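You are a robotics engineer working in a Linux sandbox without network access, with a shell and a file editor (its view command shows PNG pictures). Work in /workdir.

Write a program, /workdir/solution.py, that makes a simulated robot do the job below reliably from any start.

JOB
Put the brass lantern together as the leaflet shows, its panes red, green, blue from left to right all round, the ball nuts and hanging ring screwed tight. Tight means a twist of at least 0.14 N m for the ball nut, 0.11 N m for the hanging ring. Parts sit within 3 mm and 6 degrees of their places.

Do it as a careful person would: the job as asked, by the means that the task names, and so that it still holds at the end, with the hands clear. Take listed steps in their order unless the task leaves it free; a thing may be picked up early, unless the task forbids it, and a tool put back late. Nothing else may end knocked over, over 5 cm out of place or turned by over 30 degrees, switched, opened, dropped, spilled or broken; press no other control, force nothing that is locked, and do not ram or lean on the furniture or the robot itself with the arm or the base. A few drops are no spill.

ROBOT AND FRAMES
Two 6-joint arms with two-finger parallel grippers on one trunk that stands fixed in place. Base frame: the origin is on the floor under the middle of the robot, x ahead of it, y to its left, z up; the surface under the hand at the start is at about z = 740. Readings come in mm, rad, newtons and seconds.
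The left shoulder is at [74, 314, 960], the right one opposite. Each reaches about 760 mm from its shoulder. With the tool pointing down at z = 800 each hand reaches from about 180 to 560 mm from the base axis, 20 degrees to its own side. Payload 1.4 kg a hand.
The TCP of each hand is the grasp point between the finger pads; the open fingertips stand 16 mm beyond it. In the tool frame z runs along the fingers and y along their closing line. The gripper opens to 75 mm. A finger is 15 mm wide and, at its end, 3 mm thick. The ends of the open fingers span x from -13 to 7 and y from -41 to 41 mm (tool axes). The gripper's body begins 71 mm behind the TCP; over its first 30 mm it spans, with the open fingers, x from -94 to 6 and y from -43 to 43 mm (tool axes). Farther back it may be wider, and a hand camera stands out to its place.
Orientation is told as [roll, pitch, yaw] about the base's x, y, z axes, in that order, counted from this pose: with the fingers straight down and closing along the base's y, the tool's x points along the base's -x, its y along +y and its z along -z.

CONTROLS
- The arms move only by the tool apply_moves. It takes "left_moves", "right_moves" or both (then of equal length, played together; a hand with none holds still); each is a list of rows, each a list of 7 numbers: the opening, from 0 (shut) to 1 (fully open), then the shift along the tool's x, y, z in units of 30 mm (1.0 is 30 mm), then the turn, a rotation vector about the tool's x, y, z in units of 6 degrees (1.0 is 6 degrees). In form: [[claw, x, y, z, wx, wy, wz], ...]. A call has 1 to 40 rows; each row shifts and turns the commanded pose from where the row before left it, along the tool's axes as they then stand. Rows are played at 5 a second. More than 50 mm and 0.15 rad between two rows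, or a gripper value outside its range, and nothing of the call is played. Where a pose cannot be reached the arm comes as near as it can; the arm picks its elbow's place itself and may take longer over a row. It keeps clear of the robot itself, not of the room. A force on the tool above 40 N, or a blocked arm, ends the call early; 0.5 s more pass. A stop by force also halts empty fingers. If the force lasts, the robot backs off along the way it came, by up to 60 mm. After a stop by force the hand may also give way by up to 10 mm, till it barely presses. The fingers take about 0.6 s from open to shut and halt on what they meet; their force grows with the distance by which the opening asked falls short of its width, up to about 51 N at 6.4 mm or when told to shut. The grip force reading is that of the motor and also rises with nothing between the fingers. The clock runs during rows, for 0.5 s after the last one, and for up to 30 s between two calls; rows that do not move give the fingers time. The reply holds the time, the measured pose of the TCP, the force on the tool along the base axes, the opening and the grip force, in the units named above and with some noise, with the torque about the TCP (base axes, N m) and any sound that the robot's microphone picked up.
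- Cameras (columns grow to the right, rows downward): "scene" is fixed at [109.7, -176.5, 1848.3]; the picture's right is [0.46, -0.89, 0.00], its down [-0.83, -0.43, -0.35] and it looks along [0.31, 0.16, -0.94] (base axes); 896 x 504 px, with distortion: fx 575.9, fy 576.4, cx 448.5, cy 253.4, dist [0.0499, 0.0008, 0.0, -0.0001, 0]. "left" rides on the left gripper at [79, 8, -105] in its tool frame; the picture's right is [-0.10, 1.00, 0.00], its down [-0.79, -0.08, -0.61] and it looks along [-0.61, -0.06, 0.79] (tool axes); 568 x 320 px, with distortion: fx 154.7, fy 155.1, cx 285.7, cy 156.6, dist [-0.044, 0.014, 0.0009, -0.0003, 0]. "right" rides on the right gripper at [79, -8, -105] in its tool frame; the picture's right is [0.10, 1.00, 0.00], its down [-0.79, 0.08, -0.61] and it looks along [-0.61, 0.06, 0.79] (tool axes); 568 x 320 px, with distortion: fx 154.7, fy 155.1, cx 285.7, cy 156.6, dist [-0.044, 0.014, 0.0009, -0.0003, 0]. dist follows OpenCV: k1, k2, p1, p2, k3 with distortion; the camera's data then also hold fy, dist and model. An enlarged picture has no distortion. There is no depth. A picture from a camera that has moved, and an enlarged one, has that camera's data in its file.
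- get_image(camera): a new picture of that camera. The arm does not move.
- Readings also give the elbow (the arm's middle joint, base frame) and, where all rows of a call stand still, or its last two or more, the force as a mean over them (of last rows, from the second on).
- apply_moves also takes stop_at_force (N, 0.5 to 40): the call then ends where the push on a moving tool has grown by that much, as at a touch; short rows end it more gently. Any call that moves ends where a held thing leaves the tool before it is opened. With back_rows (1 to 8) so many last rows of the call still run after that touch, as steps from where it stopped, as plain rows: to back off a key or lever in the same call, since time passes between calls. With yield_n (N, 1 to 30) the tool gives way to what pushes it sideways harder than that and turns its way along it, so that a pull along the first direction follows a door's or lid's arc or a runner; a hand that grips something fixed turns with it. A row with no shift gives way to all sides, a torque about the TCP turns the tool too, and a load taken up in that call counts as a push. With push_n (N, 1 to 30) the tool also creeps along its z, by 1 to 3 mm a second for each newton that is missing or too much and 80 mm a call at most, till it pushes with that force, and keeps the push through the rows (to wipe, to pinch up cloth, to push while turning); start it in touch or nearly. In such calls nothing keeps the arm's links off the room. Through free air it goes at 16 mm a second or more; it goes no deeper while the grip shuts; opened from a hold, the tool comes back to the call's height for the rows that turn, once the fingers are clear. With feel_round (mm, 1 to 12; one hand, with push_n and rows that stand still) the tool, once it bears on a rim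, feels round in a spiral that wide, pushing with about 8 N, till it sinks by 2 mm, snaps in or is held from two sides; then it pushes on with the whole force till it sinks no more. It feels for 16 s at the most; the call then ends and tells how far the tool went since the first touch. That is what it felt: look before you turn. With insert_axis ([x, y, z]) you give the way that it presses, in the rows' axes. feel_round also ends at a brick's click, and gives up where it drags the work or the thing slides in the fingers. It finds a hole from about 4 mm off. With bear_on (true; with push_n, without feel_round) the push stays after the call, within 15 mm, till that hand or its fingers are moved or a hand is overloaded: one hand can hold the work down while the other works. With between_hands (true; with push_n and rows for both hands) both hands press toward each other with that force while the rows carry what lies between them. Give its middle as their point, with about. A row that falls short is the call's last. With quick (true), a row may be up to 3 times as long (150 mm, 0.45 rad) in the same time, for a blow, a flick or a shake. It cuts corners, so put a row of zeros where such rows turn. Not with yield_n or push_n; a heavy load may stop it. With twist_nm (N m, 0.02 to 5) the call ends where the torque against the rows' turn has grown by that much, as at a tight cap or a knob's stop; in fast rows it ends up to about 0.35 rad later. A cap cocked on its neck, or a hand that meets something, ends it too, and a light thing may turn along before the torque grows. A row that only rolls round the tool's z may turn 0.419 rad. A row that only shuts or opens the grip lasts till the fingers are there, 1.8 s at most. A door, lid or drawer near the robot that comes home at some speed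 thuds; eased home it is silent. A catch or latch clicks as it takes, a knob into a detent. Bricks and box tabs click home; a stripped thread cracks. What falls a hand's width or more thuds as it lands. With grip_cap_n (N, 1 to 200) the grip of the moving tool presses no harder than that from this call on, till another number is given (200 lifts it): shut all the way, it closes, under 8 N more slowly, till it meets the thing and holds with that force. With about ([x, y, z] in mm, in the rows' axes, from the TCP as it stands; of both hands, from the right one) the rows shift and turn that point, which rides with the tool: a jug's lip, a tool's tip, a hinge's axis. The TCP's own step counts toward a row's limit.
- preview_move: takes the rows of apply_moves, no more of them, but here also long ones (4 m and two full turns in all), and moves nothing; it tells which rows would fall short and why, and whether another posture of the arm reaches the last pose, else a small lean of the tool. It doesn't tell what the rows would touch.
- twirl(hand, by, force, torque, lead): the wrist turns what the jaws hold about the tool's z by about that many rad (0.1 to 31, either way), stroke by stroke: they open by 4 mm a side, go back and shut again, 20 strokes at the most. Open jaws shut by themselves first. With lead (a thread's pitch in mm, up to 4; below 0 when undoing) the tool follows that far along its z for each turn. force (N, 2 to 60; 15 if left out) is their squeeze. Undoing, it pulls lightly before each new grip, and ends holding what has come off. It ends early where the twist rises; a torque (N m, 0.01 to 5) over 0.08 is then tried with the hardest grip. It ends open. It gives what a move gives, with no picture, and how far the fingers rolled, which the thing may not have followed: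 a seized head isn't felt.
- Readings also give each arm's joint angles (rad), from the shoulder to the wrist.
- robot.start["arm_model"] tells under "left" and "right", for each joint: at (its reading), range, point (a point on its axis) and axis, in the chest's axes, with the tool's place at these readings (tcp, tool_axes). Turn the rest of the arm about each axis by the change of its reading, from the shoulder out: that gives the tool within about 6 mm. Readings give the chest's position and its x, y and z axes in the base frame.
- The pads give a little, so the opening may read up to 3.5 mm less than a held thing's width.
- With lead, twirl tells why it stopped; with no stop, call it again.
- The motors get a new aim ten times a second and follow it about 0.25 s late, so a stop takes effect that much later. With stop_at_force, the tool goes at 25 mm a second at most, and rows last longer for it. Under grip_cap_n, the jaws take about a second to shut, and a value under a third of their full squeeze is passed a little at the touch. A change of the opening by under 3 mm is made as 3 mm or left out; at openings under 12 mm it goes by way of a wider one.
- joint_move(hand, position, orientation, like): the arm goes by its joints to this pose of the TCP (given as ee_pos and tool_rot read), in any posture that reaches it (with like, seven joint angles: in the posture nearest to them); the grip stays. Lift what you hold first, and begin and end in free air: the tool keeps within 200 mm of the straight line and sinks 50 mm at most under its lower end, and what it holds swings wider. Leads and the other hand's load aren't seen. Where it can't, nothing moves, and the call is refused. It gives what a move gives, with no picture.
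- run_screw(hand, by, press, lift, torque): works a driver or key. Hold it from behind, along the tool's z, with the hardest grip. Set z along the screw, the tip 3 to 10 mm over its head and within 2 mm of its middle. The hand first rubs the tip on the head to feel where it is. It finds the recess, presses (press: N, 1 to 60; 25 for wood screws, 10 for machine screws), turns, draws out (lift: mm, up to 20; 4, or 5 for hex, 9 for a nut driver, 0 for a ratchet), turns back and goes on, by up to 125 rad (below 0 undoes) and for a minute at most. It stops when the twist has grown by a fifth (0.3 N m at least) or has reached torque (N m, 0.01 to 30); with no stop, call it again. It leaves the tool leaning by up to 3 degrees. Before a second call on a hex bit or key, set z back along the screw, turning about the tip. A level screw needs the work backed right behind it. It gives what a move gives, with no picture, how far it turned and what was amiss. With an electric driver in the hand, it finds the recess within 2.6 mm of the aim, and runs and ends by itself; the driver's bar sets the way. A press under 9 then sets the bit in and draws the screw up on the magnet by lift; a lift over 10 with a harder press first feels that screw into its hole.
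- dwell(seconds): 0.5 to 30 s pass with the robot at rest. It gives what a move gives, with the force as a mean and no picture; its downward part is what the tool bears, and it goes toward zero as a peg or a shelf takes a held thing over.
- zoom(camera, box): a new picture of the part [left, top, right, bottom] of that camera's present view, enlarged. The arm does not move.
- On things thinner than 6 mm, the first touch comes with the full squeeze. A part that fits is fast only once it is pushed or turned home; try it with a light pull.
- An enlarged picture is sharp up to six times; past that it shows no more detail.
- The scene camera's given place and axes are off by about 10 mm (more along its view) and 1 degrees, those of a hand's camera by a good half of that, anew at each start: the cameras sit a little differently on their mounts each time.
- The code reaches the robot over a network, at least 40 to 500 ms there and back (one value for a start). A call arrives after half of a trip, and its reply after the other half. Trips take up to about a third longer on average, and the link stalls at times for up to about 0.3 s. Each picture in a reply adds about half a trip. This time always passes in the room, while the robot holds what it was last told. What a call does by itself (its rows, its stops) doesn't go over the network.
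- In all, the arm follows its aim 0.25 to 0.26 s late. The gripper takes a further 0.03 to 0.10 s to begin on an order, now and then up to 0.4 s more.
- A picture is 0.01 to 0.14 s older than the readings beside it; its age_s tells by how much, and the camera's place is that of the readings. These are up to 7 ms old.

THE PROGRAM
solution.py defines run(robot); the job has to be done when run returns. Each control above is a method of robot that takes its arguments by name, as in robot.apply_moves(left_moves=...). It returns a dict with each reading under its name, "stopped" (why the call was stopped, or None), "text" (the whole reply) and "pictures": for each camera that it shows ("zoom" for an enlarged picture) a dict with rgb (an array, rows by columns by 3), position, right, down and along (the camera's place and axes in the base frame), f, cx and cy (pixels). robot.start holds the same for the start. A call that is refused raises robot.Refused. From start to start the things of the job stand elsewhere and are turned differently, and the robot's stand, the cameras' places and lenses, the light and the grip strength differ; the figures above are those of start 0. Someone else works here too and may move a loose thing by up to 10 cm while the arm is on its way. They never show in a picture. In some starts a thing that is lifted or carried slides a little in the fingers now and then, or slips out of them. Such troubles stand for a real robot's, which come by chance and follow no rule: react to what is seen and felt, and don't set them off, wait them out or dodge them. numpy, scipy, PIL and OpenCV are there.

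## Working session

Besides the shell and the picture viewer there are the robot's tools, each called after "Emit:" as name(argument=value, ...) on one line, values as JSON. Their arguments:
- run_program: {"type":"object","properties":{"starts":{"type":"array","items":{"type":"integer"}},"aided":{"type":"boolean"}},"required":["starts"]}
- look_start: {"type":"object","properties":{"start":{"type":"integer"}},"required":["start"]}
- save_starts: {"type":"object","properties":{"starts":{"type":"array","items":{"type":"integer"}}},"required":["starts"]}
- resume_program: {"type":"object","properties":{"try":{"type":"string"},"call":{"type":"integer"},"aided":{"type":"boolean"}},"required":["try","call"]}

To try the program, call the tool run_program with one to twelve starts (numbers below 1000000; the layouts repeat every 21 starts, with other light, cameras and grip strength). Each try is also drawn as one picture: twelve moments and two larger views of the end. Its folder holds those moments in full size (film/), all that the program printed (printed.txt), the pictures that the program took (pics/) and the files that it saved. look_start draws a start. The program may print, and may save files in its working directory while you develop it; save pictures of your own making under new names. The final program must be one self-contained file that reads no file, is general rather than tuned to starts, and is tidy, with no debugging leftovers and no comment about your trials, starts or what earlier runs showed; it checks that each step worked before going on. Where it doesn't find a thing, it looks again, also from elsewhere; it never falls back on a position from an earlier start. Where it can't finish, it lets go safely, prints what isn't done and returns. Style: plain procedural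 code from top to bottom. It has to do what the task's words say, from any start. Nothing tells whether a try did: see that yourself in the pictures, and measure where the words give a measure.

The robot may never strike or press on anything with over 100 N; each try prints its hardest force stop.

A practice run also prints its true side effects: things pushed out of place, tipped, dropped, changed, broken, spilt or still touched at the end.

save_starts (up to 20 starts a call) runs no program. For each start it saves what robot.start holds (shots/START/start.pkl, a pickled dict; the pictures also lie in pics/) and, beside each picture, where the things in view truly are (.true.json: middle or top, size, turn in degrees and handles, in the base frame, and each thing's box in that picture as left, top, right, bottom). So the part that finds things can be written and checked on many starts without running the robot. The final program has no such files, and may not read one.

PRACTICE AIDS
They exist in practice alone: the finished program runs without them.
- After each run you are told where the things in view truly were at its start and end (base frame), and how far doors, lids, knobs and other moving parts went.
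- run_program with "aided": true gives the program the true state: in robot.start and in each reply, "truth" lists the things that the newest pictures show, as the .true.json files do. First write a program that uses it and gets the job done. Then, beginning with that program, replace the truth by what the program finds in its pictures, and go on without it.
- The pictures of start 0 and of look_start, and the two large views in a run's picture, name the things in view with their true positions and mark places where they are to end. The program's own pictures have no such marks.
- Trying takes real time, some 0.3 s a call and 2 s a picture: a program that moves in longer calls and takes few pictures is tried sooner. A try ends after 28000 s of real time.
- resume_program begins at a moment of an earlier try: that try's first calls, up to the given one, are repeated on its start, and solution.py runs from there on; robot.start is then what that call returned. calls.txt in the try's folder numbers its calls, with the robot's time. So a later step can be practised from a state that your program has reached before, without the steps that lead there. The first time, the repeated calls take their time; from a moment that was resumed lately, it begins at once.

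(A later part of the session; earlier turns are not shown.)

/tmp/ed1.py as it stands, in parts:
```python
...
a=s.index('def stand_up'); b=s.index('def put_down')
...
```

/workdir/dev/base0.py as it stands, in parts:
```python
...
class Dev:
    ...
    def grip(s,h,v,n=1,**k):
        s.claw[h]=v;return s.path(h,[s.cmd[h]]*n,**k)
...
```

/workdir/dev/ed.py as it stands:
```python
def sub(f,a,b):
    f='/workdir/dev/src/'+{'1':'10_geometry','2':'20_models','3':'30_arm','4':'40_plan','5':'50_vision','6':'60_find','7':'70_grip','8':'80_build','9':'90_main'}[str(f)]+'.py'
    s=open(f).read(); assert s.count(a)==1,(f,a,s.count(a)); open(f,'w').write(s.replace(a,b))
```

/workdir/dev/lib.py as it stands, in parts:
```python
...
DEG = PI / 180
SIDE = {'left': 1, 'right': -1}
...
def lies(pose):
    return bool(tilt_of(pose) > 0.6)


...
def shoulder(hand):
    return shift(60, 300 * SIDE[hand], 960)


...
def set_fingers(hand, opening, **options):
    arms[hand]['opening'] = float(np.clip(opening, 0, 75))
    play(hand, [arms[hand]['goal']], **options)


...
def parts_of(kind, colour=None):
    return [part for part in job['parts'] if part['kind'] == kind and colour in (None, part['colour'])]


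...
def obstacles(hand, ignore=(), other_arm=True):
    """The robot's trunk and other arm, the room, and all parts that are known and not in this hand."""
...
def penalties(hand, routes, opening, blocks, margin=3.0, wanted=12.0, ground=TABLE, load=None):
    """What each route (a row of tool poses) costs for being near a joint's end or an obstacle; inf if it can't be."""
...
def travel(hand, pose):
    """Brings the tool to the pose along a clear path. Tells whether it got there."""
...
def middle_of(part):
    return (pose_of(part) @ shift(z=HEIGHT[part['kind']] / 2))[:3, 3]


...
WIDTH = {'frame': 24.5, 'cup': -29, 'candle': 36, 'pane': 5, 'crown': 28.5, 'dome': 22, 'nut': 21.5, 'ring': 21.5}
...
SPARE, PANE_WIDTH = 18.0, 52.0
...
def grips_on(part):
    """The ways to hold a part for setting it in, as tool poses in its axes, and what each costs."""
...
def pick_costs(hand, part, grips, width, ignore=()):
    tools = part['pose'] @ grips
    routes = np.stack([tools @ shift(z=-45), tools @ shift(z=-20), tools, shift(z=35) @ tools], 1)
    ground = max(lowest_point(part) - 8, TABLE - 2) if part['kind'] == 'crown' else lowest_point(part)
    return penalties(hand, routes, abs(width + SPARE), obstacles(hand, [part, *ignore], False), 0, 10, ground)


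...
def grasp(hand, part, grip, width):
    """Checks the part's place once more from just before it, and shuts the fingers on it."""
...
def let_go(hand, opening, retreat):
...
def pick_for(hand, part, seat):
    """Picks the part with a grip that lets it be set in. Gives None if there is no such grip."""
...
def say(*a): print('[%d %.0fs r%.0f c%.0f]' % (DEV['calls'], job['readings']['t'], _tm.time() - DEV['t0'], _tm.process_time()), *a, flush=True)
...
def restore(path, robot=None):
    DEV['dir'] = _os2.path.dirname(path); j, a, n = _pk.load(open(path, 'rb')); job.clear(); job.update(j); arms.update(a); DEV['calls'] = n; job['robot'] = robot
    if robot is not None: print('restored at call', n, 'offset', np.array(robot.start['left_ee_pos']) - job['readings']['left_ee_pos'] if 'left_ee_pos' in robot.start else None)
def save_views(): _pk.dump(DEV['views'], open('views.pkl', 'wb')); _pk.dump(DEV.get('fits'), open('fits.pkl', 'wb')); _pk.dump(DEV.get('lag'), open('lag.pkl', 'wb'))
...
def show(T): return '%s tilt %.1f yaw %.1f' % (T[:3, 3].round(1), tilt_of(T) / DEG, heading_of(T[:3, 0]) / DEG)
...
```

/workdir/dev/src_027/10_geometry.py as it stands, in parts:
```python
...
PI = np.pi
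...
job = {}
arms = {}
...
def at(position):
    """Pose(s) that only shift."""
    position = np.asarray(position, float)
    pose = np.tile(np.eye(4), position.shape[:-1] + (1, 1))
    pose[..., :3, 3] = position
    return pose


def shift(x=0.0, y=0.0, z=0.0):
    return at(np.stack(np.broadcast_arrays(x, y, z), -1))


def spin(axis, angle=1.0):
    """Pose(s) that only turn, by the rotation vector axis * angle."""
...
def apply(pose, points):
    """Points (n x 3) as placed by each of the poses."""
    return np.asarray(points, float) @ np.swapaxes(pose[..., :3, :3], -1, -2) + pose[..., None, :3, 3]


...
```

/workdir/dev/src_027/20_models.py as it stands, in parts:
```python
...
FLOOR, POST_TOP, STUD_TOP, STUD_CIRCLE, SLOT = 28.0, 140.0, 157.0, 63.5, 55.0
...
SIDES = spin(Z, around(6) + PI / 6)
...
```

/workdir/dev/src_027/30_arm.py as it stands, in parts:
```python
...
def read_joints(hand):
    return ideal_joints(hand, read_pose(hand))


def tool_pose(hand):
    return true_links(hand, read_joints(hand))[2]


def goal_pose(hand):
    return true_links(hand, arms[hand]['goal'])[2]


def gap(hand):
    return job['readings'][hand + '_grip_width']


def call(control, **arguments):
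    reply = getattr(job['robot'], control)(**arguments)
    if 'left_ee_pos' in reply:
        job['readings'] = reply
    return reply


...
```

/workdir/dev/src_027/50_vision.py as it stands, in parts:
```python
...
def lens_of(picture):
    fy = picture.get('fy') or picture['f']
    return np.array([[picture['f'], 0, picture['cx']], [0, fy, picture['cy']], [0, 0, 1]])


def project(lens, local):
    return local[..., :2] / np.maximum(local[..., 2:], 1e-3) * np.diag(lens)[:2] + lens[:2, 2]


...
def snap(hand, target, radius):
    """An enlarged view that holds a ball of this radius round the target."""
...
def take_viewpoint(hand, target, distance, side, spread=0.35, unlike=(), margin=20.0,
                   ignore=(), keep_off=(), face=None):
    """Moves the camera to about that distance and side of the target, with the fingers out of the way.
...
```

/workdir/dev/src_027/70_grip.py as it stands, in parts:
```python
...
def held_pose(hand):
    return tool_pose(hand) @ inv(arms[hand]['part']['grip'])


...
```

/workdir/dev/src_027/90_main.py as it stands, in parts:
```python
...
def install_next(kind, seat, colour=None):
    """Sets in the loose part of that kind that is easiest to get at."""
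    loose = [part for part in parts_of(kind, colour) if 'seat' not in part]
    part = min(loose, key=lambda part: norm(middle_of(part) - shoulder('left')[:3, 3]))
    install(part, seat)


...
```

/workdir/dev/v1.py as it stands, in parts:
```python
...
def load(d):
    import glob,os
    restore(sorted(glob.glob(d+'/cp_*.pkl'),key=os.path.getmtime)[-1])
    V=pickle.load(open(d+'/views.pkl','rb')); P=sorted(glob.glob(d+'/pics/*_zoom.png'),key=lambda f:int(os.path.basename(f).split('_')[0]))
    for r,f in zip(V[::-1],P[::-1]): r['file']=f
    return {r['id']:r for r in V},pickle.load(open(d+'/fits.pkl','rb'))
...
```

```bash
cd /workdir/runs; ls -d 027*; ls 027_start115 | head -40; sed -n 285,312p 027_start115/calls.txt | cut -c1-260; cat /workdir/dev/log.py; cat /workdir/dev/e15.py; cat /workdir/dev/e16.py; cat /workdir/dev/e10.py
```

```text
027_start112
027_start113
027_start114
027_start115
027_start116
027_start117
027_start118
027_start119
027_start120
027_start121
027_start122
027_start123
calls.txt
cp_1cup.pkl
cp_2candle.pkl
cp_3pane.pkl
cp_4pane.pkl
cp_5pane.pkl
cp_6pane.pkl
cp_7pane.pkl
cp_8pane.pkl
film
film.png
fits.pkl
hang.txt
lag.pkl
pics
printed.txt
solution.py
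views.pkl
285 583.4 s apply_moves
286 583.8 s zoom
287 584.2 s zoom
288 588.5 s apply_moves
289 592.1 s apply_moves
290 592.4 s zoom
291 596.9 s apply_moves
292 597.1 s zoom
293 598.7 s apply_moves
294 604.6 s apply_moves
295 604.9 s zoom
296 607.0 s apply_moves
297 608.0 s apply_moves
298 609.1 s apply_moves
299 610.9 s apply_moves
300 612.4 s apply_moves
301 614.6 s apply_moves
302 615.7 s apply_moves
303 621.1 s apply_moves
304 624.5 s apply_moves
305 628.2 s apply_moves
306 628.6 s zoom
307 629.0 s zoom
308 633.9 s apply_moves
309 634.3 s zoom
310 634.7 s zoom
311 636.1 s apply_moves
312 636.5 s zoom

# ---- logging wrappers
DEV['fits'] = []; DEV['lag'] = []; DEV['start'] = int(_os2.getcwd().split('start')[-1].split('_')[0]) if 'start' in _os2.getcwd() else -1
def _wrap(name, after):
    f = globals()[name]
    def g(*a, **k):
        r = f(*a, **k)
        try: after(r, *a, **k)
        except Exception as e: print('log error', name, repr(e))
        return r
    globals()[name] = g
def _n(v): return ' '.join('%.1f' % x for x in v)
def _s(v): return '/'.join('%d' % (100 * x) for x in np.ravel(v))
_fit = fit
def fit(views, bodies, *a, **k):
    before = [{x: b[x] for x in ('pose', 'pivot', 'sigma')} for b in bodies]
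    _fit(views, bodies, *a, **k)
    kinds = [next((n for n, m in MODELS.items() if m['faces'] is b['model']['faces']), 'lantern') for b in bodies]
    DEV['fits'].append(dict(by=_sy._getframe(1).f_code.co_name, ids=[v['id'] for v in views], kinds=kinds, before=before, after=[b['pose'] for b in bodies],
        scores=[b['score'] for b in bodies], each=[b['scores'] for b in bodies], seats=[(p['kind'], p['seat']) for p in job['parts'] if 'seat' in p], args=(a, k)))
_wrap('match', lambda r, *a: DEV.update(match=r))
_wrap('measure', lambda r, *a: DEV.setdefault('ms', []).append((DEV['calls'] - 1, r[0], dict(r[1], pose=r[1]['pose'].copy()), DEV['fits'][-1]['by'] == 'search_near')))
_locate = locate
def locate(h, p):
    c = DEV['calls']; b = middle_of(p); _locate(h, p)
    say('located', p['kind'], _n(middle_of(p)), 't%.0f' % (tilt_of(p['pose']) / DEG), 'off %.0f' % norm(middle_of(p) - b), _s(DEV['match']['scores']), 'SEARCHED' if DEV['calls'] - c > 5 else '')
_wrap('grasp', lambda r, h, p, g, w: say('grasp' if r else 'GRASP FAILED', h[0], p['kind'], 'gap %.1f' % gap(h), _s(DEV['fits'][-1]['scores']), 'nudge', _n(DEV['nudge']), 'fit', _n(six(inv(DEV['fits'][-1]['before'][0]['pose']) @ DEV['fits'][-1]['after'][0])), 'p%.0f' % (180 - tilt_of(tool_pose(h)) / DEG)))
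_wrap('shift_to_edges', lambda r, *a: DEV.update(nudge=r))
_wrap('put_down', lambda r, h, rest: say('put down', r, show(rest)))
_wrap('pull_frame', lambda r, s: say('pulled', s.round(), show(job['frame']['pose'])))
def _ms(seat):
    for c, b, f, s in DEV.pop('ms', []): print('    ', c, _n(six(inv(b['pose'] @ seat) @ f['pose'])), '|', _s(b['scores'] + f['scores']), 'WIDE' if s else '')
def _rel(r, h, p, seat, place, *a): say('SEATED' if r else 'NOT SEATED', p['kind']); _ms(seat)
_wrap('release', _rel)
for _m in ('travel', 'take_viewpoint', 'lift', 'set_in', 'sight_frame', 'glide'):
    _wrap(_m, lambda r, *a, _m=_m, **k: r or say('failed:', _m, a[0], 'from', _sy._getframe(2).f_code.co_name))
_steer = steer
def steer(hand, part, seat, heights):
    g = part['grip']; r = _steer(hand, part, seat, heights)
    say('steer', 'grip change', _n(six(g @ inv(part['grip']))), '' if r is not None else 'FAILED'); _ms(seat)
    return r
_install = install
def install(part, seat):
    DEV['n'] += 1; checkpoint('%d%s' % (DEV['n'], part['kind'])); _install(part, seat); save_views()
_height_over = height_over; DEV['hs'] = []
def height_over(hand, place):
    h = _height_over(hand, place); e = six(inv(place) @ held_pose(hand)).round(1)
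    if not DEV['hs'] or DEV['hs'][-1][0] != DEV['calls']: DEV['hs'].append((DEV['calls'], '%.1f(%.1f %.1f F%.0f)' % (h, e[0], e[1], job['readings'][hand + '_wrist_force'][2])))
    return h
def _hs(name):
    def f(r, *a):
        if name == 'lower' or not r: say(name, r, ' '.join(x[1] for x in DEV['hs'])); DEV['hs'].clear()
    return f
_wrap('enter', _hs('enter')); _wrap('lower', _hs('lower'))
_wrap('tighten', lambda r, h, *a: say('tighten %.2f' % r, ' '.join(DEV.pop('tw', []))))
def _sc(r, h, p, seat, place): say('screw', r, ' '.join(DEV.pop('tw', []))); _ms(seat)
_wrap('screw', _sc)
_wrap('roll', lambda r, h, p, a, b, z, **k: b < a and DEV.setdefault('tw', []).append(('%.1f/' % z if z != -0.5 else '') + '%d%s' % (100 * twist_felt(h), '' if r else '!')))
_lead = lead
def lead(h, q, f):
    DEV.setdefault('dr', []).append('F%s W%s' % (f.round().astype(int).tolist(), np.round(job['readings'][h + '_wrist_force']).astype(int).tolist())); return _lead(h, q, f)
_drag = drag
def drag(h, step):
    s = tool_pose(h); _drag(h, step); say('drag', step.round(), 'went', (tool_pose(h) - s)[:3, 3].round(), 'turn', six(inv(s) @ tool_pose(h))[3:].round(), ' '.join(DEV.pop('dr')).replace(' ', '').replace('F', ' F'))
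_wrap('hand_over', lambda r, g, p, *s: say('HANDED OVER', g, arms[other(g)]['part'] is p, show(p['pose'])))
def run(robot):
    restore('/workdir/runs/023_start20/cp_2pane.pkl', robot)
    panes = [p for p in parts_of('pane') if lies(p['pose'])]
    try:
        for p, k in zip(sorted(panes, key=lambda p: -p['pose'][0, 3]), (0, 3)): install(p, SIDES[k] @ shift(SLOT, 0, FLOOR) @ spin(Z, PI / 2))
        install_next('crown', shift(z=POST_TOP))
    finally:
        say('end'); save_views()
def run(robot):
    restore('/workdir/runs/021_start110/cp_13dome.pkl', robot); job['readings'] = robot.start; DEV['calls'] = 710
    for h in SIDE: restart(h); arms[h]['opening'] = gap(h)
    arms['right']['opening'] = 0
    p = parts_of('dome')[0]; p.update(pose=shift(*tool_pose('right')[:2, 3], TABLE), fallen=True)
    try: install(p, shift(z=POST_TOP))
    finally:
        say('end'); save_views()
_run = run; _get_ready = get_ready
def get_ready():
    _get_ready()
    for h in SIDE: print(h, _n(np.degrees(arms[h]['errors'][:6])), '|', _n(arms[h]['errors'][6:9]), '|', _n(arms[h]['errors'][12:15]))
def run(robot):
    try: _run(robot)
    finally:
        say('end'); save_views(); print(' ' * 2400 + '.')
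```

```bash
cd /workdir/dev; cat tools.py; cat dog.py; cat mk.sh; grep -n -A14 -E "^ *(29[0-9]|30[0-9]) " ../runs/027_start115/printed.txt | cut -c1-250 | head -50
```

```text
# ================================================================ development only
import pickle as _pk, time as _tm, os as _os2, sys as _sy
np.set_printoptions(precision=2, suppress=True, linewidth=200)
DEV = {'calls': 0, 'views': [], 'truth': {}, 't0': _tm.time(), 'n': 0}
_call = call
def call(control, **a):
    r = _call(control, **a); DEV['calls'] += 1
    if r.get('truth'): DEV['truth'] = r['truth']
    if r.get('stopped') or 'short' in r['text']:
        print('   !', control, r.get('stopped'), [l for l in r['text'].split('\n') if 'short' in l])
    if r.get('sound'): print('   sound', r['sound'])
    for l in r['text'].split('\n'):
        if 'sound' in l or 'heard' in l: print('   ~', l)
    return r
_make_view = make_view
def make_view(hand, picture):
    v = _make_view(hand, picture); v['rgb'] = picture['rgb']; v['id'] = DEV['calls']; v['truth'] = DEV['truth']
    DEV['views'].append({'hand': hand, 'picture': {k: x for k, x in picture.items() if k != 'rgb'}, 'id': v['id'], 'truth': DEV['truth'], 'errors': {h: arms[h]['errors'].copy() for h in SIDE},
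                         'readings': {k: x for k, x in job['readings'].items() if k not in ('pictures', 'text', 'arm_model', 'truth')}})
    return v
def say(*a): print('[%d %.0fs r%.0f c%.0f]' % (DEV['calls'], job['readings']['t'], _tm.time() - DEV['t0'], _tm.process_time()), *a, flush=True)
def overlay(view, items, scale=1, gamma=.7):
    img = cv2.resize((255 * (view['rgb'][..., ::-1] / 255.) ** gamma).astype(np.uint8), None, fx=scale, fy=scale, interpolation=cv2.INTER_CUBIC)
    if not items: return img
    C = inv(view['camera']); faces = apply(C, np.concatenate([apply(T, m['faces']) for m, T in items] + [view['blinds']]))
    for m, T in items:
        p, _ = outline(m, C @ T, 4 / scale * norm((C @ T)[:3, 3]) / view['lens'][0, 0]); p = p[p[:, 2] > 20]
        u = ((project(view['lens'], p) + .5) * scale - .5).round().astype(int); k = (u >= 0).all(1) & (u < img.shape[1::-1]).all(1)
        k[k] = ~hidden(p[k], faces); img[u[k, 1], u[k, 0]] = (255, 255, 0)
    return img
def sheet(ims, c, path='/tmp/a.png'):
    h = max(i.shape[0] for i in ims); w = max(i.shape[1] for i in ims)
    ims = [np.pad(i, ((0, h - i.shape[0]), (0, w - i.shape[1]), (0, 0))) for i in ims]; ims += [ims[0] * 0] * (-len(ims) % c)
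    cv2.imwrite(path, np.vstack([np.hstack(ims[i:i + c]) for i in range(0, len(ims), c)]))
def checkpoint(name):
    say('checkpoint', name)
    _pk.dump(({k: v for k, v in job.items() if k != 'robot'}, arms, DEV['calls']), open('cp_%s.pkl' % name, 'wb'))
def restore(path, robot=None):
    DEV['dir'] = _os2.path.dirname(path); j, a, n = _pk.load(open(path, 'rb')); job.clear(); job.update(j); arms.update(a); DEV['calls'] = n; job['robot'] = robot
    if robot is not None: print('restored at call', n, 'offset', np.array(robot.start['left_ee_pos']) - job['readings']['left_ee_pos'] if 'left_ee_pos' in robot.start else None)
def save_views(): _pk.dump(DEV['views'], open('views.pkl', 'wb')); _pk.dump(DEV.get('fits'), open('fits.pkl', 'wb')); _pk.dump(DEV.get('lag'), open('lag.pkl', 'wb'))
def replay(rec, errors=None):
    job['readings'] = rec['readings']; DEV['truth'] = rec['truth']; DEV['calls'] = rec['id']
    for h in SIDE: arms[h]['errors'] = (errors or rec['errors'])[h]
    pic = dict(rec['picture'])
    if 'rgb' not in pic: pic['rgb'] = cv2.imread(rec['file'])[..., ::-1]
    v = make_view(rec['hand'], pic); DEV['views'].clear(); return v
def show(T): return '%s tilt %.1f yaw %.1f' % (T[:3, 3].round(1), tilt_of(T) / DEG, heading_of(T[:3, 0]) / DEG)
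def six(T): return untwist(T) / np.r_[1, 1, 1, DEG, DEG, DEG]
NAMES = {'frame': 'lantern frame', 'pane': 'lantern pane', 'cup': 'candle cup', 'candle': 'lantern candle', 'crown': 'crown plate', 'dome': 'lantern dome', 'nut': 'ball nut', 'ring': 'hanging ring'}
def versus(truth, parts=None):
    f = [t for t in truth if t['name'] == NAMES['frame']][0]; F = job['frame']['pose']
    dy = (np.radians(f['yaw']) - heading_of(F[:3, 0]) + PI / 3) % (2 * PI / 3) - PI / 3
    W = shift(*f['centre'][:2]) @ spin(Z, dy) @ shift(-F[0, 3], -F[1, 3]); out = ['frame yaw %.1f' % (dy / DEG)]
    for p in parts or job['parts'][1:]:
        c = apply(W @ pose_of(p), MODELS[p['kind']]['faces'].reshape(-1, 3)); c = (c.min(0) + c.max(0)) / 2
        ts = [t for t in truth if t['name'] == NAMES[p['kind']]]
        if not ts: out.append(p['kind'] + ' ?'); continue
        t = min(ts, key=lambda t: norm(t['centre'] - c))
        out.append('%s%s %s t%.0f/%s' % (p['kind'], p['colour'][0] if p['kind'] == 'pane' else '', (c - t['centre']).round().astype(int).tolist(), tilt_of(pose_of(p)) / DEG, t.get('tilt', '')))
    return '; '.join(out)
import threading as _th, os as _os, signal as _sg, sys as _sys, faulthandler as _fh
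_LIMIT=LIMIT
def _bark(*a): raise TimeoutError('watchdog')
try:
    _sg.signal(_sg.SIGALRM,_bark);_sg.alarm(_LIMIT)
except Exception as _e: print('no alarm',_e)
_fh.dump_traceback_later(_LIMIT+40,exit=True,file=open('hang.txt','w'))
#!/bin/bash
# mk.sh LIMIT extra.py : development build
cd /workdir/dev; cat src/*.py tools.py > lib.py
[ -n "$2" ] && (echo LIMIT=$1; cat dog.py lib.py ${@:2}) > ../solution.py; python3 -m py_compile lib.py ../solution.py
72:     306 0.0 41.6 111.9 6.5 15.6 3.8 | 66/63/59/70 WIDE
73:     309 0.9 17.7 120.0 0.5 -0.3 0.1 | 66/65/56/71 
74-     312 -0.7 15.1 122.3 0.0 -0.2 0.3 | 66/65/59/71 
75-     315 0.4 0.1 115.0 0.1 -0.1 -0.1 | 66/65/65/72 
76-[320 649s r1078 c74] lower True 115.0(0.4 0.1 F1) 104.6(0.7 -0.3 F1) 64.7(0.8 -0.6 F1) 25.2(1.3 -0.3 F0) 0.1(1.2 -0.5 F4)
77-[324 652s r1086 c75] SEATED pane
78-     323 0.7 1.2 0.2 0.7 0.1 -1.1 | 66/65/66/58 
79-[324 652s r1086 c75] checkpoint 7pane
80-[345 695s r1147 c78] located pane 495.7 88.7 741.2 t90 off 59 72/69 SEARCHED
81-[353 709s r1163 c78] grasp l pane gap 51.0 71 nudge -0.3 -1.2 0.7 fit 0.1 -1.5 -0.4 0.2 -0.0 0.2 p12
82-[362 729s r1196 c79] grasp r pane gap 4.2 61 nudge 0.1 -0.9 -0.5 fit -0.7 -0.8 -1.4 -0.5 0.3 -0.2 p40
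83-[365 736s r1212 c79] HANDED OVER left True [ 438.4 -118.3  882.4] tilt 55.0 yaw -30.7
84-[375 758s r1252 c79] grasp l pane gap 4.2 56 nudge -0.5 -0.4 -0.3 fit 0.2 -0.1 -0.3 0.1 0.1 -0.5 p60
85-[378 766s r1266 c79] HANDED OVER right True [430.5   8.7 992.7] tilt 71.8 yaw 23.8
86-[393 785s r1303 c81] steer grip change -1.3 0.5 -5.8 0.3 -0.5 0.6 
87-     383 -2.8 -14.6 117.6 -0.4 -0.4 0.3 | 67/62/63/62 
```

```bash
cd /workdir/dev; sed -n 58,73p ../runs/027_start115/printed.txt | cut -c1-250; python3 - <<'E'
from lib import *
import pickle
V=pickle.load(open('../runs/027_start115/views.pkl','rb'))
for v in V:
    if 289<=v['id']<=308:
        r=v['readings']; print(v['id'],v['hand'],r['left_ee_pos'],r['left_tool_rot'],r['left_wrist_force'],r['left_grip_width'])
E
ls ../runs/027_start115/pics | sed -n 1,400p | grep -E "^(29|30)"
```

```text
[266 552s r898 c68] grasp l pane gap 4.2 64 nudge 0.3 -1.5 2.1 fit 0.4 0.8 1.2 0.8 0.1 0.6 p17
[279 570s r936 c70] steer grip change -3.1 -0.9 2.1 -0.2 1.4 -0.7 
     272 0.9 14.2 124.9 -0.6 0.5 -1.1 | 66/64/63/68 
     275 -2.0 -0.1 115.9 -0.0 0.6 0.1 | 66/64/60/67 
     278 0.2 -0.9 115.9 0.1 0.0 0.3 | 67/63/57/64 
[283 580s r953 c70] lower True 115.9(0.2 -0.9 F-0) 104.2(1.0 -1.6 F1) 65.2(1.5 -1.8 F1) 25.7(1.5 -1.7 F1) 1.7(1.9 -1.8 F6)
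[287 583s r960 c70] SEATED pane
     286 -1.5 1.1 -0.4 0.9 0.3 -0.1 | 67/64/62/54 
[287 583s r960 c70] checkpoint 6pane
[292 597s r978 c71] located pane 579.3 91.3 801.1 t0 off 4 63/59 
[300 612s r998 c72] grasp l pane gap 4.5 67 nudge -0.6 -0.3 0.9 fit -1.0 -0.4 0.5 -0.0 -0.3 -0.7 p34
   ~ heard: thud, thud
   ~ heard: thud
[316 639s r1060 c74] steer grip change -40.7 -0.7 3.3 0.1 22.7 0.3 
     306 0.0 41.6 111.9 6.5 15.6 3.8 | 66/63/59/70 WIDE
     309 0.9 17.7 120.0 0.5 -0.3 0.1 | 66/65/56/71 
290 left [534.7, 98.2, 916.8] [0.859, -0.188, -1.583] [-3.3, 1.8, 1.0] 17.1
292 left [504.5, 10.8, 844.3] [0.443, 1.079, -2.152] [-2.2, 6.5, 2.3] 17.1
295 left [582.4, 121.3, 897.6] [0.206, -0.628, -1.656] [-8.5, 1.6, -1.9] 23.1
306 left [273.2, 127.7, 996.4] [-0.194, -0.527, -0.206] [-0.5, 0.9, -0.3] 4.2
307 right [273.2, 127.7, 996.4] [-0.194, -0.527, -0.206] [-0.5, 0.9, -0.3] 4.2
292_zoom.json
292_zoom.png
293_zoom.json
293_zoom.png
296_zoom.json
296_zoom.png
298_zoom.json
298_zoom.png
301_zoom.json
301_zoom.png
```

```bash
cd /workdir/dev; cat > e17.py <<'E'
_lift0 = lift
def lift(hand):
    def st(tag):
        r = job['readings']; say(tag, 'tool', show(tool_pose(hand)), 'goal', show(goal_pose(hand)), 'F', r[hand + '_wrist_force'], 'M', r[hand + '_moment'], 'gap', gap(hand), 'q', read_joints(hand), 'held', show(held_pose(hand)) if arms[hand]['part'] else '')
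    st('before')
    r = _lift0(hand); st('after')
    call('dwell', seconds=1); st('dwell')
    snap(hand, held_pose(hand)[:3, 3], 70)
    cam = job['robot'].get_image(camera='scene')['pictures']['scene']
    C = at(cam['position']); C[:3, :3] = np.c_[cam['right'], cam['down'], cam['along']]
    u = project(lens_of(cam), apply(inv(C), [held_pose(hand)[:3, 3]]))[0]
    job['robot'].zoom(camera='scene', box=[u[0] - 90, max(u[1] - 50, 0), u[0] + 90, max(u[1] - 50, 0) + 100])
    if take_viewpoint('right', held_pose(hand)[:3, 3], 250, (-0.5, -0.8, 0.4)): snap('right', held_pose(hand)[:3, 3], 90)
    return r
def run(robot):
    restore('/workdir/runs/027_start115/cp_6pane.pkl', robot)
    try:
        back = 2 * np.argmax((job['frame']['pose'] @ SIDES[1::2])[:, 0, 0])
        install_next('pane', SIDES[(back + 3) % 6] @ shift(SLOT, 0, FLOOR) @ spin(Z, PI / 2), 'blue')
    finally:
        say('end'); save_views()
E
bash mk.sh 1500 log.py e17.py
```

```text
(no output)
```

Emit:
resume_program(try="027_start115", call=287)

```text
start 115: the program ran to its end; ended at 656 s after 38 calls; force stops 0; side effects: none; picture: runs/028_start115/film.png
truly, at the start (base frame, mm): lantern frame middle [519.0, -67.0, 818.0], turned -21.0 degrees; lantern pane middle [505.0, 260.0, 803.0], turned -90.0 degrees; lantern pane middle [505.0, 175.0, 803.0], turned -90.0 degrees; lantern pane middle [585.0, 260.0, 803.0], turned -90.0 degrees; lantern pane middle [505.0, 90.0, 803.0], turned -90.0 degrees; lantern pane middle [585.0, 175.0, 803.0], turned -90.0 degrees; lantern pane middle [585.0, 90.0, 803.0], turned -90.0 degrees; candle cup middle [492.0, -230.0, 760.0], turned -89.0 degrees; lantern candle middle [604.0, -334.0, 780.0], turned 122.0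 degrees; crown plate middle [537.0, -498.0, 760.0], turned -90.0 degrees; lantern dome middle [493.0, -316.0, 795.0], turned -175.0 degrees; ball nut middle [487.0, 342.0, 759.0], turned 17.0 degrees; ball nut middle [500.0, 385.0, 762.0], turned -90.0 degrees; ball nut middle [575.0, 330.0, 762.0], turned -90.0 degrees; hanging ring middle [554.0, 366.0, 756.0], turned 17.0 degrees; pane rack board middle [545.0, 230.0, 754.0], turned -90.0 degrees
truly, at the end (base frame, mm): lantern frame middle [304.0, 102.0, 818.0], turned -18.0 degrees; lantern pane middle [340.0, 60.0, 823.0], turned 41.0 degrees; lantern pane middle [358.0, 113.0, 823.0], turned -78.0 degrees; lantern pane middle [286.0, 50.0, 823.0], turned 162.0 degrees; lantern pane middle [513.0, 92.0, 803.0], turned -89.0 degrees; lantern pane middle [592.0, 178.0, 803.0], turned -89.0 degrees; lantern pane middle [321.0, 154.0, 823.0], turned -18.0 degrees; candle cup middle [304.0, 103.0, 780.0], turned -52.0 degrees; lantern candle middle [304.0, 103.0, 804.0], turned 132.0 degrees; crown plate middle [537.0, -498.0, 760.0], turned -90.0 degrees; lantern dome middle [493.0, -316.0, 795.0], turned -175.0 degrees; ball nut middle [490.0, 342.0, 759.0], turned 18.0 degrees; ball nut middle [502.0, 385.0, 762.0], turned -89.0 degrees; ball nut middle [578.0, 332.0, 762.0], turned -89.0 degrees; hanging ring middle [556.0, 367.0, 756.0], turned 18.0 degrees; pane rack board middle [551.0, 232.0, 754.0], turned -89.0 degrees
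truly, parts that move: water pump slides from 0 (shut) to 24 (open) mm: -0 at the start, -0 to -0 on the way, -0 at the end
restored at call 287 offset [0.2 0.1 0.4]
[287 583s r685 c1] checkpoint 1pane
[292 597s r696 c2] located pane 579.0 91.3 800.9 t0 off 4 62/60 
[301 614s r716 c2] grasp l pane gap 4.5 68 nudge 1.1 0.1 -0.3 fit -0.7 -0.2 1.7 -0.2 -0.1 -0.1 p34
[301 614s r716 c2] before tool [573.8  96.4 855. ] tilt 145.6 yaw 89.6 goal [578.8  95.8 855.3] tilt 145.2 yaw 89.7 F [-12.6, 4.0, 0.1] M [0.0, 0.16, -0.44] gap 4.5 q [ 0.29  0.99  0.87  0.92  1.01 -1.2 ] held [582.8  92.  747.3] tilt 4.7 yaw 92.8
[302 616s r721 c2] after tool [576.8  98.  886.6] tilt 146.4 yaw 89.2 goal [578.8  95.8 890.3] tilt 145.2 yaw 89.7 F [-7.4, 2.5, -4.7] M [0.0, -0.01, -0.24] gap 4.2 q [ 0.29  1.    0.72  1.05  1.03 -1.2 ] held [587.   95.3 779. ] tilt 5.5 yaw 92.8
[303 618s r725 c2] dwell tool [576.8  98.  886.6] tilt 146.4 yaw 89.2 goal [578.8  95.8 890.3] tilt 145.2 yaw 89.7 F [-6.3, 2.0, -4.7] M [-0.03, -0.03, -0.23] gap 4.2 q [ 0.29  1.    0.73  1.05  1.03 -1.2 ] held [587.2  95.3 779. ] tilt 5.6 yaw 92.9
[315 642s r784 c3] steer grip change -2.8 -1.2 2.4 -0.2 0.3 -0.6 
     311 -0.6 14.7 125.5 -0.3 0.1 -0.4 | 62/62/61/67 
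     314 -0.8 0.1 116.4 0.0 0.2 -0.1 | 63/63/65/66 
[319 652s r803 c3] lower True 116.4(-0.8 0.1 F2) 104.3(-0.7 -0.9 F2) 64.1(-0.8 -0.8 F1) 25.1(-0.4 -0.2 F1) 1.0(-0.5 -0.6 F6)
[323 655s r811 c4] SEATED pane
     322 1.0 0.7 -0.0 0.5 -0.5 -0.3 | 62/64/56/56 
[323 655s r811 c4] end
```

```bash
cd /workdir/dev; ls ../runs/028_start115/pics; rm -f /tmp/a.png; python3 - <<'E'
import cv2,glob,numpy as np
fs=sorted(glob.glob('../runs/028_start115/pics/*zoom.png'))
print(fs)
ims=[cv2.imread(f) for f in fs[2:6]]
ims=[cv2.resize(i,(896,504)) for i in ims]
ims=[(255*(i/255.)**.7).astype(np.uint8) for i in ims]
cv2.imwrite('/tmp/a.png',np.vstack([np.hstack(ims[:2]),np.hstack(ims[2:4])]))
E
```

```text
329_zoom.json
329_zoom.png
332_zoom.json
332_zoom.png
334_zoom.json
334_zoom.png
337_zoom.json
337_zoom.png
347_zoom.json
347_zoom.png
348_scene.json
348_scene.png
349_zoom.json
349_zoom.png
351_zoom.json
351_zoom.png
356_zoom.json
356_zoom.png
357_zoom.json
357_zoom.png
359_zoom.json
359_zoom.png
360_zoom.json
360_zoom.png
368_zoom.json
368_zoom.png
369_zoom.json
369_zoom.png
['../runs/028_start115/pics/329_zoom.png', '../runs/028_start115/pics/332_zoom.png', '../runs/028_start115/pics/334_zoom.png', '../runs/028_start115/pics/337_zoom.png', '../runs/028_start115/pics/347_zoom.png', '../runs/028_start115/pics/349_zoom.png', '../runs/028_start115/pics/351_zoom.png', '../runs/028_start115/pics/356_zoom.png', '../runs/028_start115/pics/357_zoom.png', '../runs/028_start115/pics/359_zoom.png', '../runs/028_start115/pics/360_zoom.png', '../runs/028_start115/pics/368_zoom.png', '../runs/028_start115/pics/369_zoom.png']
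```

View /tmp/a.png

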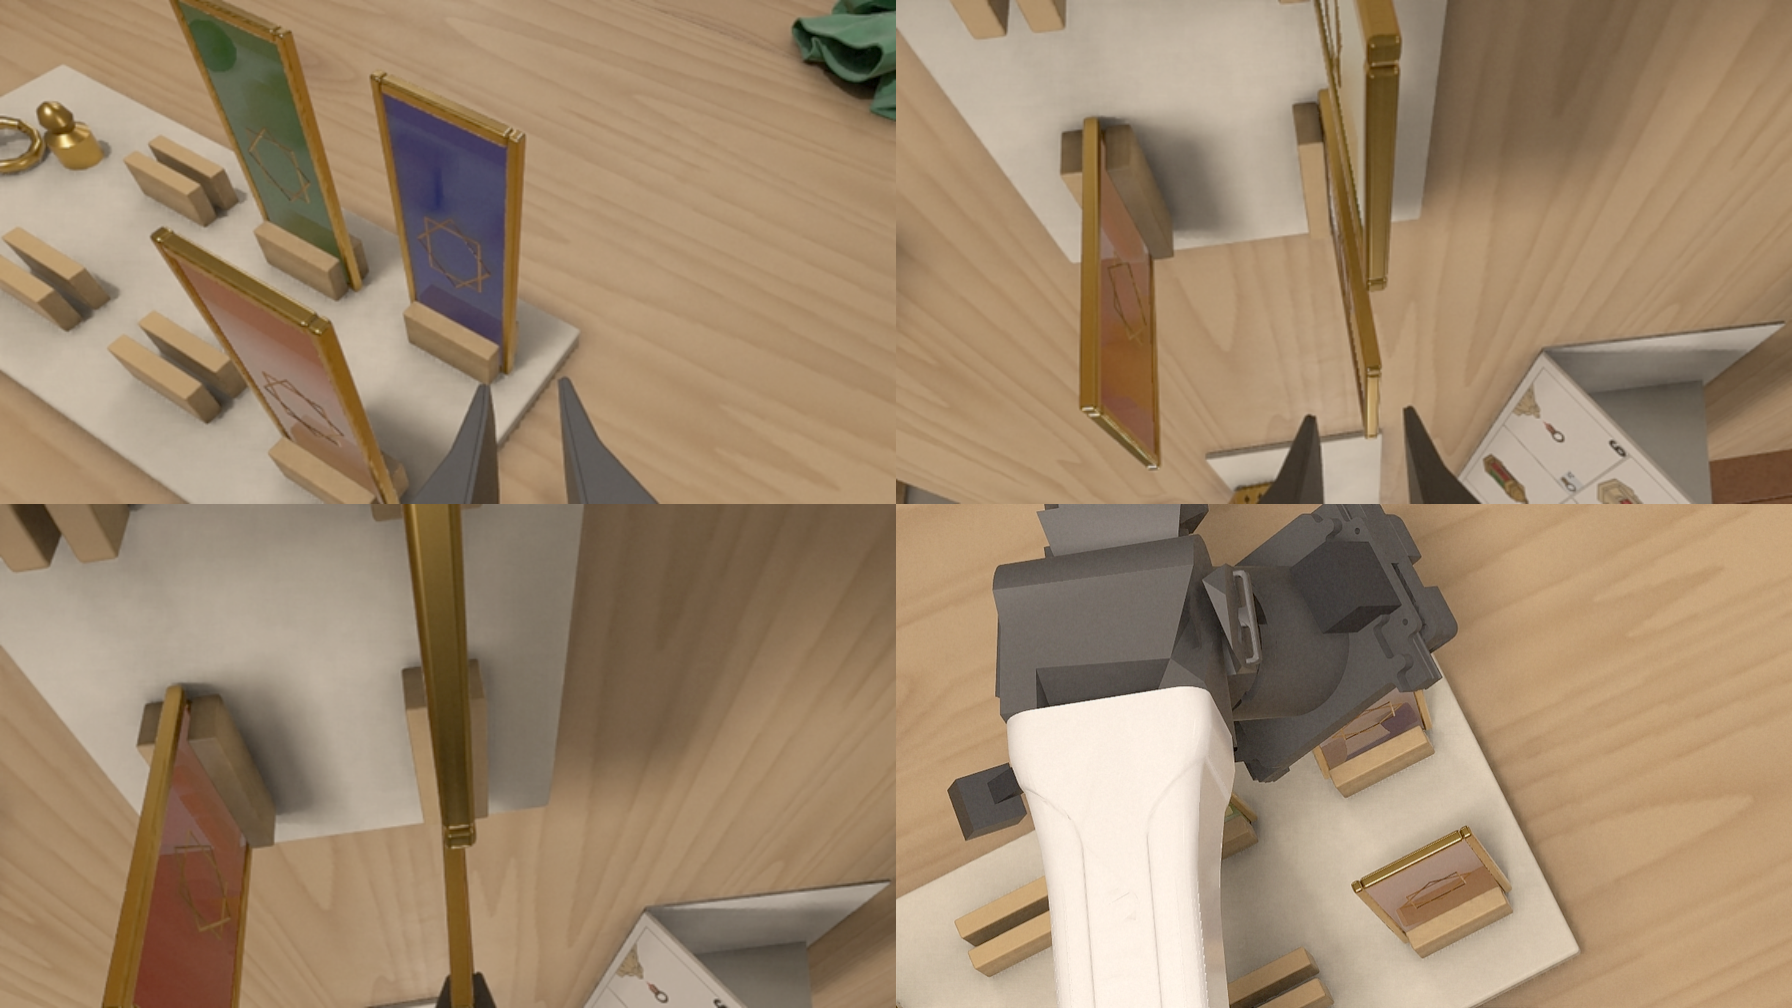

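```bash
cd /workdir/dev; cat > t51.py <<'E'
from lib import *
import glob
for d in sorted(glob.glob('../runs/0[12][1579]_start*')):
    try: restore(d + '/cp_3pane.pkl')
    except Exception as e: continue
    out = []
    for p in parts_of('pane'):
        if 'seat' in p or lies(p['pose']): continue
        grips, own = grips_on(p)
        def least(pivot):
            for s in (0, 1, -1, 2, -2, 3, -3, 4, -4, 6, -6, 10, -10):
                sk = grips @ shift(z=8) @ spin(X, s * DEG) @ shift(z=-8) if pivot == 'tip' else shift(z=10) @ spin(X, s * DEG) @ shift(z=-10) @ grips
                c = pick_costs('left', p, sk, 5, [q for q in parts_of('pane') if q['pose'][0, 3] < p['pose'][0, 3] - 30 and 0])
                if np.isfinite(c).any(): return abs(s), int(np.isfinite(c).sum())
        a = least('tip')
        if a is None or a[0]: out.append((p['pose'][:3, 3].round().tolist(), a, least('foot')))
    print(d[-12:], out, flush=True)
E
bash mk.sh; timeout 550 python3 t51.py 2>&1 | grep -v "\[\]$" | cut -c1-260
```

```text
/017_start43 [([539.0, 275.0, 745.0], (1, 12), (1, 30))]
/019_start73 [([576.0, 263.0, 744.0], (6, 38), (4, 44)), ([576.0, 179.0, 745.0], (3, 14), (3, 26))]
021_start106 [([538.0, 273.0, 744.0], (2, 24), (1, 1)), ([539.0, 358.0, 745.0], (1, 16), (1, 41))]
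027_start115 [([577.0, 179.0, 743.0], (2, 12), (2, 18)), ([574.0, 264.0, 744.0], (4, 15), (3, 6))]
```

```bash
cd /workdir/dev; cat > t52.py <<'E'
from lib import *
import pickle
restore('../runs/027_start115/cp_6pane.pkl')
print({h: (np.degrees(arms[h]['errors'][:6]), arms[h]['errors'][6:9]) for h in SIDE})
for run in ('027', '028'):
    F = pickle.load(open('../runs/%s_start115/fits.pkl' % run, 'rb'))
    for f in F:
        if f['kinds'] == ['pane'] and 288 <= f['ids'][0] <= 300: print(run, f['by'], f['ids'], show(f['after'][0]), f['scores'])
    P = [f for f in F if f['by'] == 'match' and f['ids'] == [290, 292]]
    P = max(P, key=lambda f: f['scores'][0])['after'][0]
    p = min(parts_of('pane', 'blue'), key=lambda p: norm(p['pose'][:3, 3] - P[:3, 3]) + 1000 * ('seat' in p)); p['pose'] = P
    grips, own = grips_on(p)
    for s in (0, 1, -1, 2, -2, 3, -3, 4, -4, 6, -6):
        a = pick_costs('left', p, grips @ shift(z=8) @ spin(X, s * DEG) @ shift(z=-8), 5)
        b = pick_costs('left', p, shift(z=10) @ spin(X, s * DEG) @ shift(z=-10) @ grips, 5)
        print(s, np.isfinite(a).sum(), a.min(), np.isfinite(b).sum(), b.min())
E
python3 t52.py
```

```text
{'left': (array([-0.26,  0.91,  0.13,  3.82,  0.84,  0.9 ]), array([ 4.2 , -3.11, -2.78])), 'right': (array([0.4 , 0.56, 0.77, 0.44, 1.92, 0.67]), array([-4.2 ,  3.11,  0.96]))}
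027 match [290, 292] [579.6  91.6 746.1] tilt 0.4 yaw 90.1 [np.float64(0.6333069571656943)]
027 match [290, 292] [579.5  91.6 746.2] tilt 0.4 yaw 90.1 [np.float64(0.6308256046064326)]
027 grasp [295] [579.3  90.2 747.4] tilt 0.6 yaw 89.4 [np.float64(0.6751148502398117)]
0 3 1.868099136302033 3 1.868099136302033
1 7 0.5635233724461943 0 inf
-1 0 inf 8 0.5432689855038798
2 9 0.2904985758418328 0 inf
-2 0 inf 11 0.30448637836581777
3 12 0.22353515625 0 inf
-3 0 inf 16 0.4006749007523008
4 16 0.20819326678028388 0 inf
-4 3 0.40037838291483 21 0.1871261148154894
6 20 0.0 0 inf
-6 7 0.0 35 0.0
028 match [290, 292] [579.3  91.3 746. ] tilt 0.3 yaw 90.2 [np.float64(0.6336958728318179)]
028 match [290, 292] [579.3  91.3 745.9] tilt 0.3 yaw 90.2 [np.float64(0.6362362887871587)]
028 grasp [295] [580.6  90.8 747.3] tilt 0.5 yaw 90.1 [np.float64(0.6895606590529079)]
0 4 1.3564938627239016 4 1.3564938627239016
1 8 0.5326123030713878 0 inf
-1 0 inf 8 0.5263337806600662
2 11 0.3259281158447266 0 inf
-2 0 inf 12 0.34999828338623046
3 12 0.277691650390625 0 inf
-3 0 inf 18 0.440777587890625
4 16 0.20008506774902343 0 inf
-4 4 0.33561380455651857 22 0.12803004296651366
6 19 0.0 0 inf
-6 8 0.0 35 0.0
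```

```bash
cd /workdir/dev; cp -r src src_028; python3 - <<'E'
from ed import sub
sub(7, '''def pick_costs(hand, part, grips, width, ignore=()):''', '''def pick_costs(hand, part, grips, width, ignore=(), spare=SPARE):''')
sub(7, '''    return penalties(hand, routes, abs(width + SPARE), obstacles(hand, [part, *ignore], False), 0, 10, ground)''',
 '''    return penalties(hand, routes, abs(width + spare), obstacles(hand, [part, *ignore], False), 0, 10, ground)''')
sub(7, '''def grasp(hand, part, grip, width):''', '''def grasp(hand, part, grip, width, spare=SPARE):''')
sub(7, '''    set_fingers(hand, abs(width + SPARE))
    if not travel(hand, part''', '''    set_fingers(hand, abs(width + spare))
    if not travel(hand, part''')
sub(7, '''    let_go(hand, width + SPARE, -45 * tool[:3, 2])
    return False''', '''    let_go(hand, width + spare, -45 * tool[:3, 2])
    return False''')
sub(7, '''    """Picks the part with a grip that lets it be set in. Gives None if there is no such grip."""
''', '''    """Picks the part with a grip that lets it be set in. Gives None if there is no such grip.

    A pane at the end of the arm's reach is leaned in its holder, as little as will do.
    """
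''')
sub(7, '''    for skew in np.array([0, 3, -3, 6, -6, 10, -10] if kind == 'pane' else [0]) * DEG:
        skewed = grips @ shift(z=8) @ spin(X, skew) @ shift(z=-8)
        costs = own_costs + pick_costs(hand, part, skewed, WIDTH[kind])
''', '''    for lean in np.outer([0, 2, 3.5, 5, 7] if kind == 'pane' else [0], [-DEG, DEG]).ravel()[1:]:
        leaning, spare = spin(X, lean) @ grips, SPARE + 200 * abs(lean)
        costs = own_costs + pick_costs(hand, part, leaning, WIDTH[kind], spare=spare)
''')
sub(7, '''                held = grasp(hand, part, skewed[choice], WIDTH[kind])''', '''                held = grasp(hand, part, leaning[choice], WIDTH[kind], spare)''')
E
bash mk.sh; cat > t53.py <<'E'
import lib
from lib import *
import glob, sys
def fake(hand, part, grip, width, spare=SPARE):
    res.append('%s lean %.1f' % (part['pose'][:2, 3].round(), (spare - SPARE) / 200 / DEG)); return False
lib.grasp = fake
for d in ['019_start73', '027_start115', '021_start106', '017_start43']:
  for dx in (0, 8):
    res = []
    for k in range(6):
        try: restore('../runs/%s/cp_%dpane.pkl' % (d, k + 3))
        except Exception: continue
        back = 2 * np.argmax((job['frame']['pose'] @ SIDES[1::2])[:, 0, 0])
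        loose = [p for p in parts_of('pane', ('blue', 'red', 'green')[k % 3]) if 'seat' not in p]
        p = min(loose, key=lambda part: norm(middle_of(part) - shoulder('left')[:3, 3]))
        if lies(p['pose']): continue
        p['pose'] = shift(dx) @ p['pose']
        if pick_for('left', p, SIDES[(back + k) % 6] @ shift(SLOT, 0, FLOOR) @ spin(Z, PI / 2)) is None: res.append('NONE')
    print(d, dx, res, flush=True)
E
timeout 550 python3 t53.py
```

```text
019_start73 0 ['[576. 263.] lean 3.5', '[496. 263.] lean 0.0', '[496. 178.] lean 0.0', '[576.  93.] lean 3.5', '[496.  92.] lean 0.0', '[576. 179.] lean 3.5']
019_start73 8 ['[584. 263.] lean 5.0', '[504. 263.] lean 0.0', '[504. 178.] lean 0.0', '[584.  93.] lean 5.0', '[504.  92.] lean 0.0', '[584. 179.] lean 5.0']
027_start115 0 ['[574. 264.] lean 3.5', '[495. 264.] lean 0.0', '[496. 179.] lean 0.0', '[576.  93.] lean 3.5', '[495.  93.] lean 0.0', '[577. 179.] lean 3.5']
027_start115 8 ['[582. 264.] lean 5.0', '[503. 264.] lean 0.0', '[504. 179.] lean 0.0', '[584.  93.] lean 5.0', '[503.  93.] lean 0.0', '[585. 179.] lean 5.0']
021_start106 0 ['[539. 358.] lean 2.0', '[459. 359.] lean 0.0', '[458. 274.] lean 0.0', '[537. 188.] lean 0.0', '[456. 189.] lean 0.0', '[538. 273.] lean 2.0']
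021_start106 8 ['[547. 358.] lean 2.0', '[467. 359.] lean 0.0', '[466. 274.] lean 0.0', '[545. 188.] lean 0.0', '[464. 189.] lean 0.0', '[546. 273.] lean 2.0']
017_start43 0 ['[540. 360.] lean 0.0', '[459. 361.] lean 0.0', '[459. 275.] lean 0.0', '[537. 190.] lean 0.0', '[457. 191.] lean 0.0', '[539. 275.] lean 2.0']
017_start43 8 ['[548. 360.] lean 2.0', '[467. 361.] lean 0.0', '[467. 275.] lean 0.0', '[545. 190.] lean 0.0', '[465. 191.] lean 0.0', '[547. 275.] lean 2.0']
```

```bash
cd /workdir/dev; tail -22 ../runs/027_start123/printed.txt | cut -c1-220; ls ../runs/027_start123/film; python3 - <<'E'
from lib import *
restore('../runs/027_start123/cp_1cup.pkl'); print(job['table_edge'], show(job['frame']['pose']), [(p['kind'], middle_of(p).round()) for p in job['parts']])
E
```

```text
[58 136s r253 c37] grasp l frame gap 24.1 66 nudge -0.9 -1.2 -0.1 fit -0.0 0.1 0.1 0.2 0.1 -0.2 p28
[66 150s r277 c37] drag [-235.    0.    0.] went [-235.    1.    2.] turn [-0. -0. -1.]  F[-4,0,6]W[-4,3,-1] F[-3,0,6]W[3,-1,-12] F[-2,0,6]W[8,-2,-10] F[-2,0,6]W[11,-6,-11] F[-2,0,6]W[11,-5,-12] F[-2,0,6]W[5,-2,-10] F[-2
[70 156s r285 c38] pulled [-235.    0.    0.] [300.3  34.7 740. ] tilt 0.0 yaw 33.4
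[80 170s r302 c40] grasp l frame gap 24.1 65 nudge -1.5 0.0 -0.1 fit 0.2 0.8 0.7 0.2 0.3 -0.1 p35
[84 176s r312 c40] drag [-20.  65.   0.] went [-19.  69.   0.] turn [-0.  1. -1.]  F[-1,4,6]W[0,0,1] F[-1,3,6]W[4,-5,-10] F[-1,3,6]W[3,-4,-10]
[88 183s r320 c41] pulled [-20.  65.   0.] [278.8 105.3 740. ] tilt 0.0 yaw 34.1
left -0.1 0.7 0.2 -0.7 0.3 -0.5 | 2.4 -1.8 0.5 | 3.6 1.1 11.5
right 0.3 0.1 0.6 -2.4 1.6 0.6 | -2.4 1.8 1.6 | 0.1 -0.9 -5.7
[106 224s r372 c47] checkpoint 1cup
[111 234s r382 c47] located cup 442.2 -108.4 761.3 t1 off 3 59/57 
[120 249s r399 c47] grasp r cup gap 29.0 60 nudge -0.1 1.5 -0.0 fit -1.0 -0.0 0.9 -0.4 -0.4 -0.0 p16
[127 262s r419 c49] steer grip change -0.0 0.0 0.0 0.0 0.0 0.0 FAILED
     126 -1.3 13.5 123.2 0.8 -0.1 -0.1 | 69/65/28/24 WIDE
[128 264s r422 c49] failed: set_in right from install
Stopped: the cup could not be measured. Not built in: crown, dome, cup, candle, pane, pane, pane, pane, pane, pane, ring, nut, nut, nut.
[231 421s r635 c64] end
                                                                                                                                                                                                                            
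00_0s.png
01_18s.png
02_47s.png
03_73s.png
04_91s.png
05_139s.png
06_166s.png
07_209s.png
08_249s.png
09_297s.png
10_370s.png
11_421s.png
176.84813442181428 [280.8 103.5 740. ] tilt 0.0 yaw 34.4 [('frame', array([281., 103., 818.])), ('crown', array([ 500., -390.,  759.])), ('dome', array([ 500., -229.,  794.])), ('cup', array([ 444., -108.,  759.])), ('candle', array([ 543., -121.,  779.])), ('pane', array([462., 190., 799.])), ('pane', array([542., 275., 800.])), ('pane', array([541., 190., 801.])), ('pane', array([462., 360., 799.])), ('pane', array([462., 275., 800.])), ('pane', array([542., 360., 801.])), ('ring', array([548., 467., 753.])), ('nut', array([455., 430., 761.])), ('nut', array([418., 487., 752.])), ('nut', array([530., 430., 762.]))]
```

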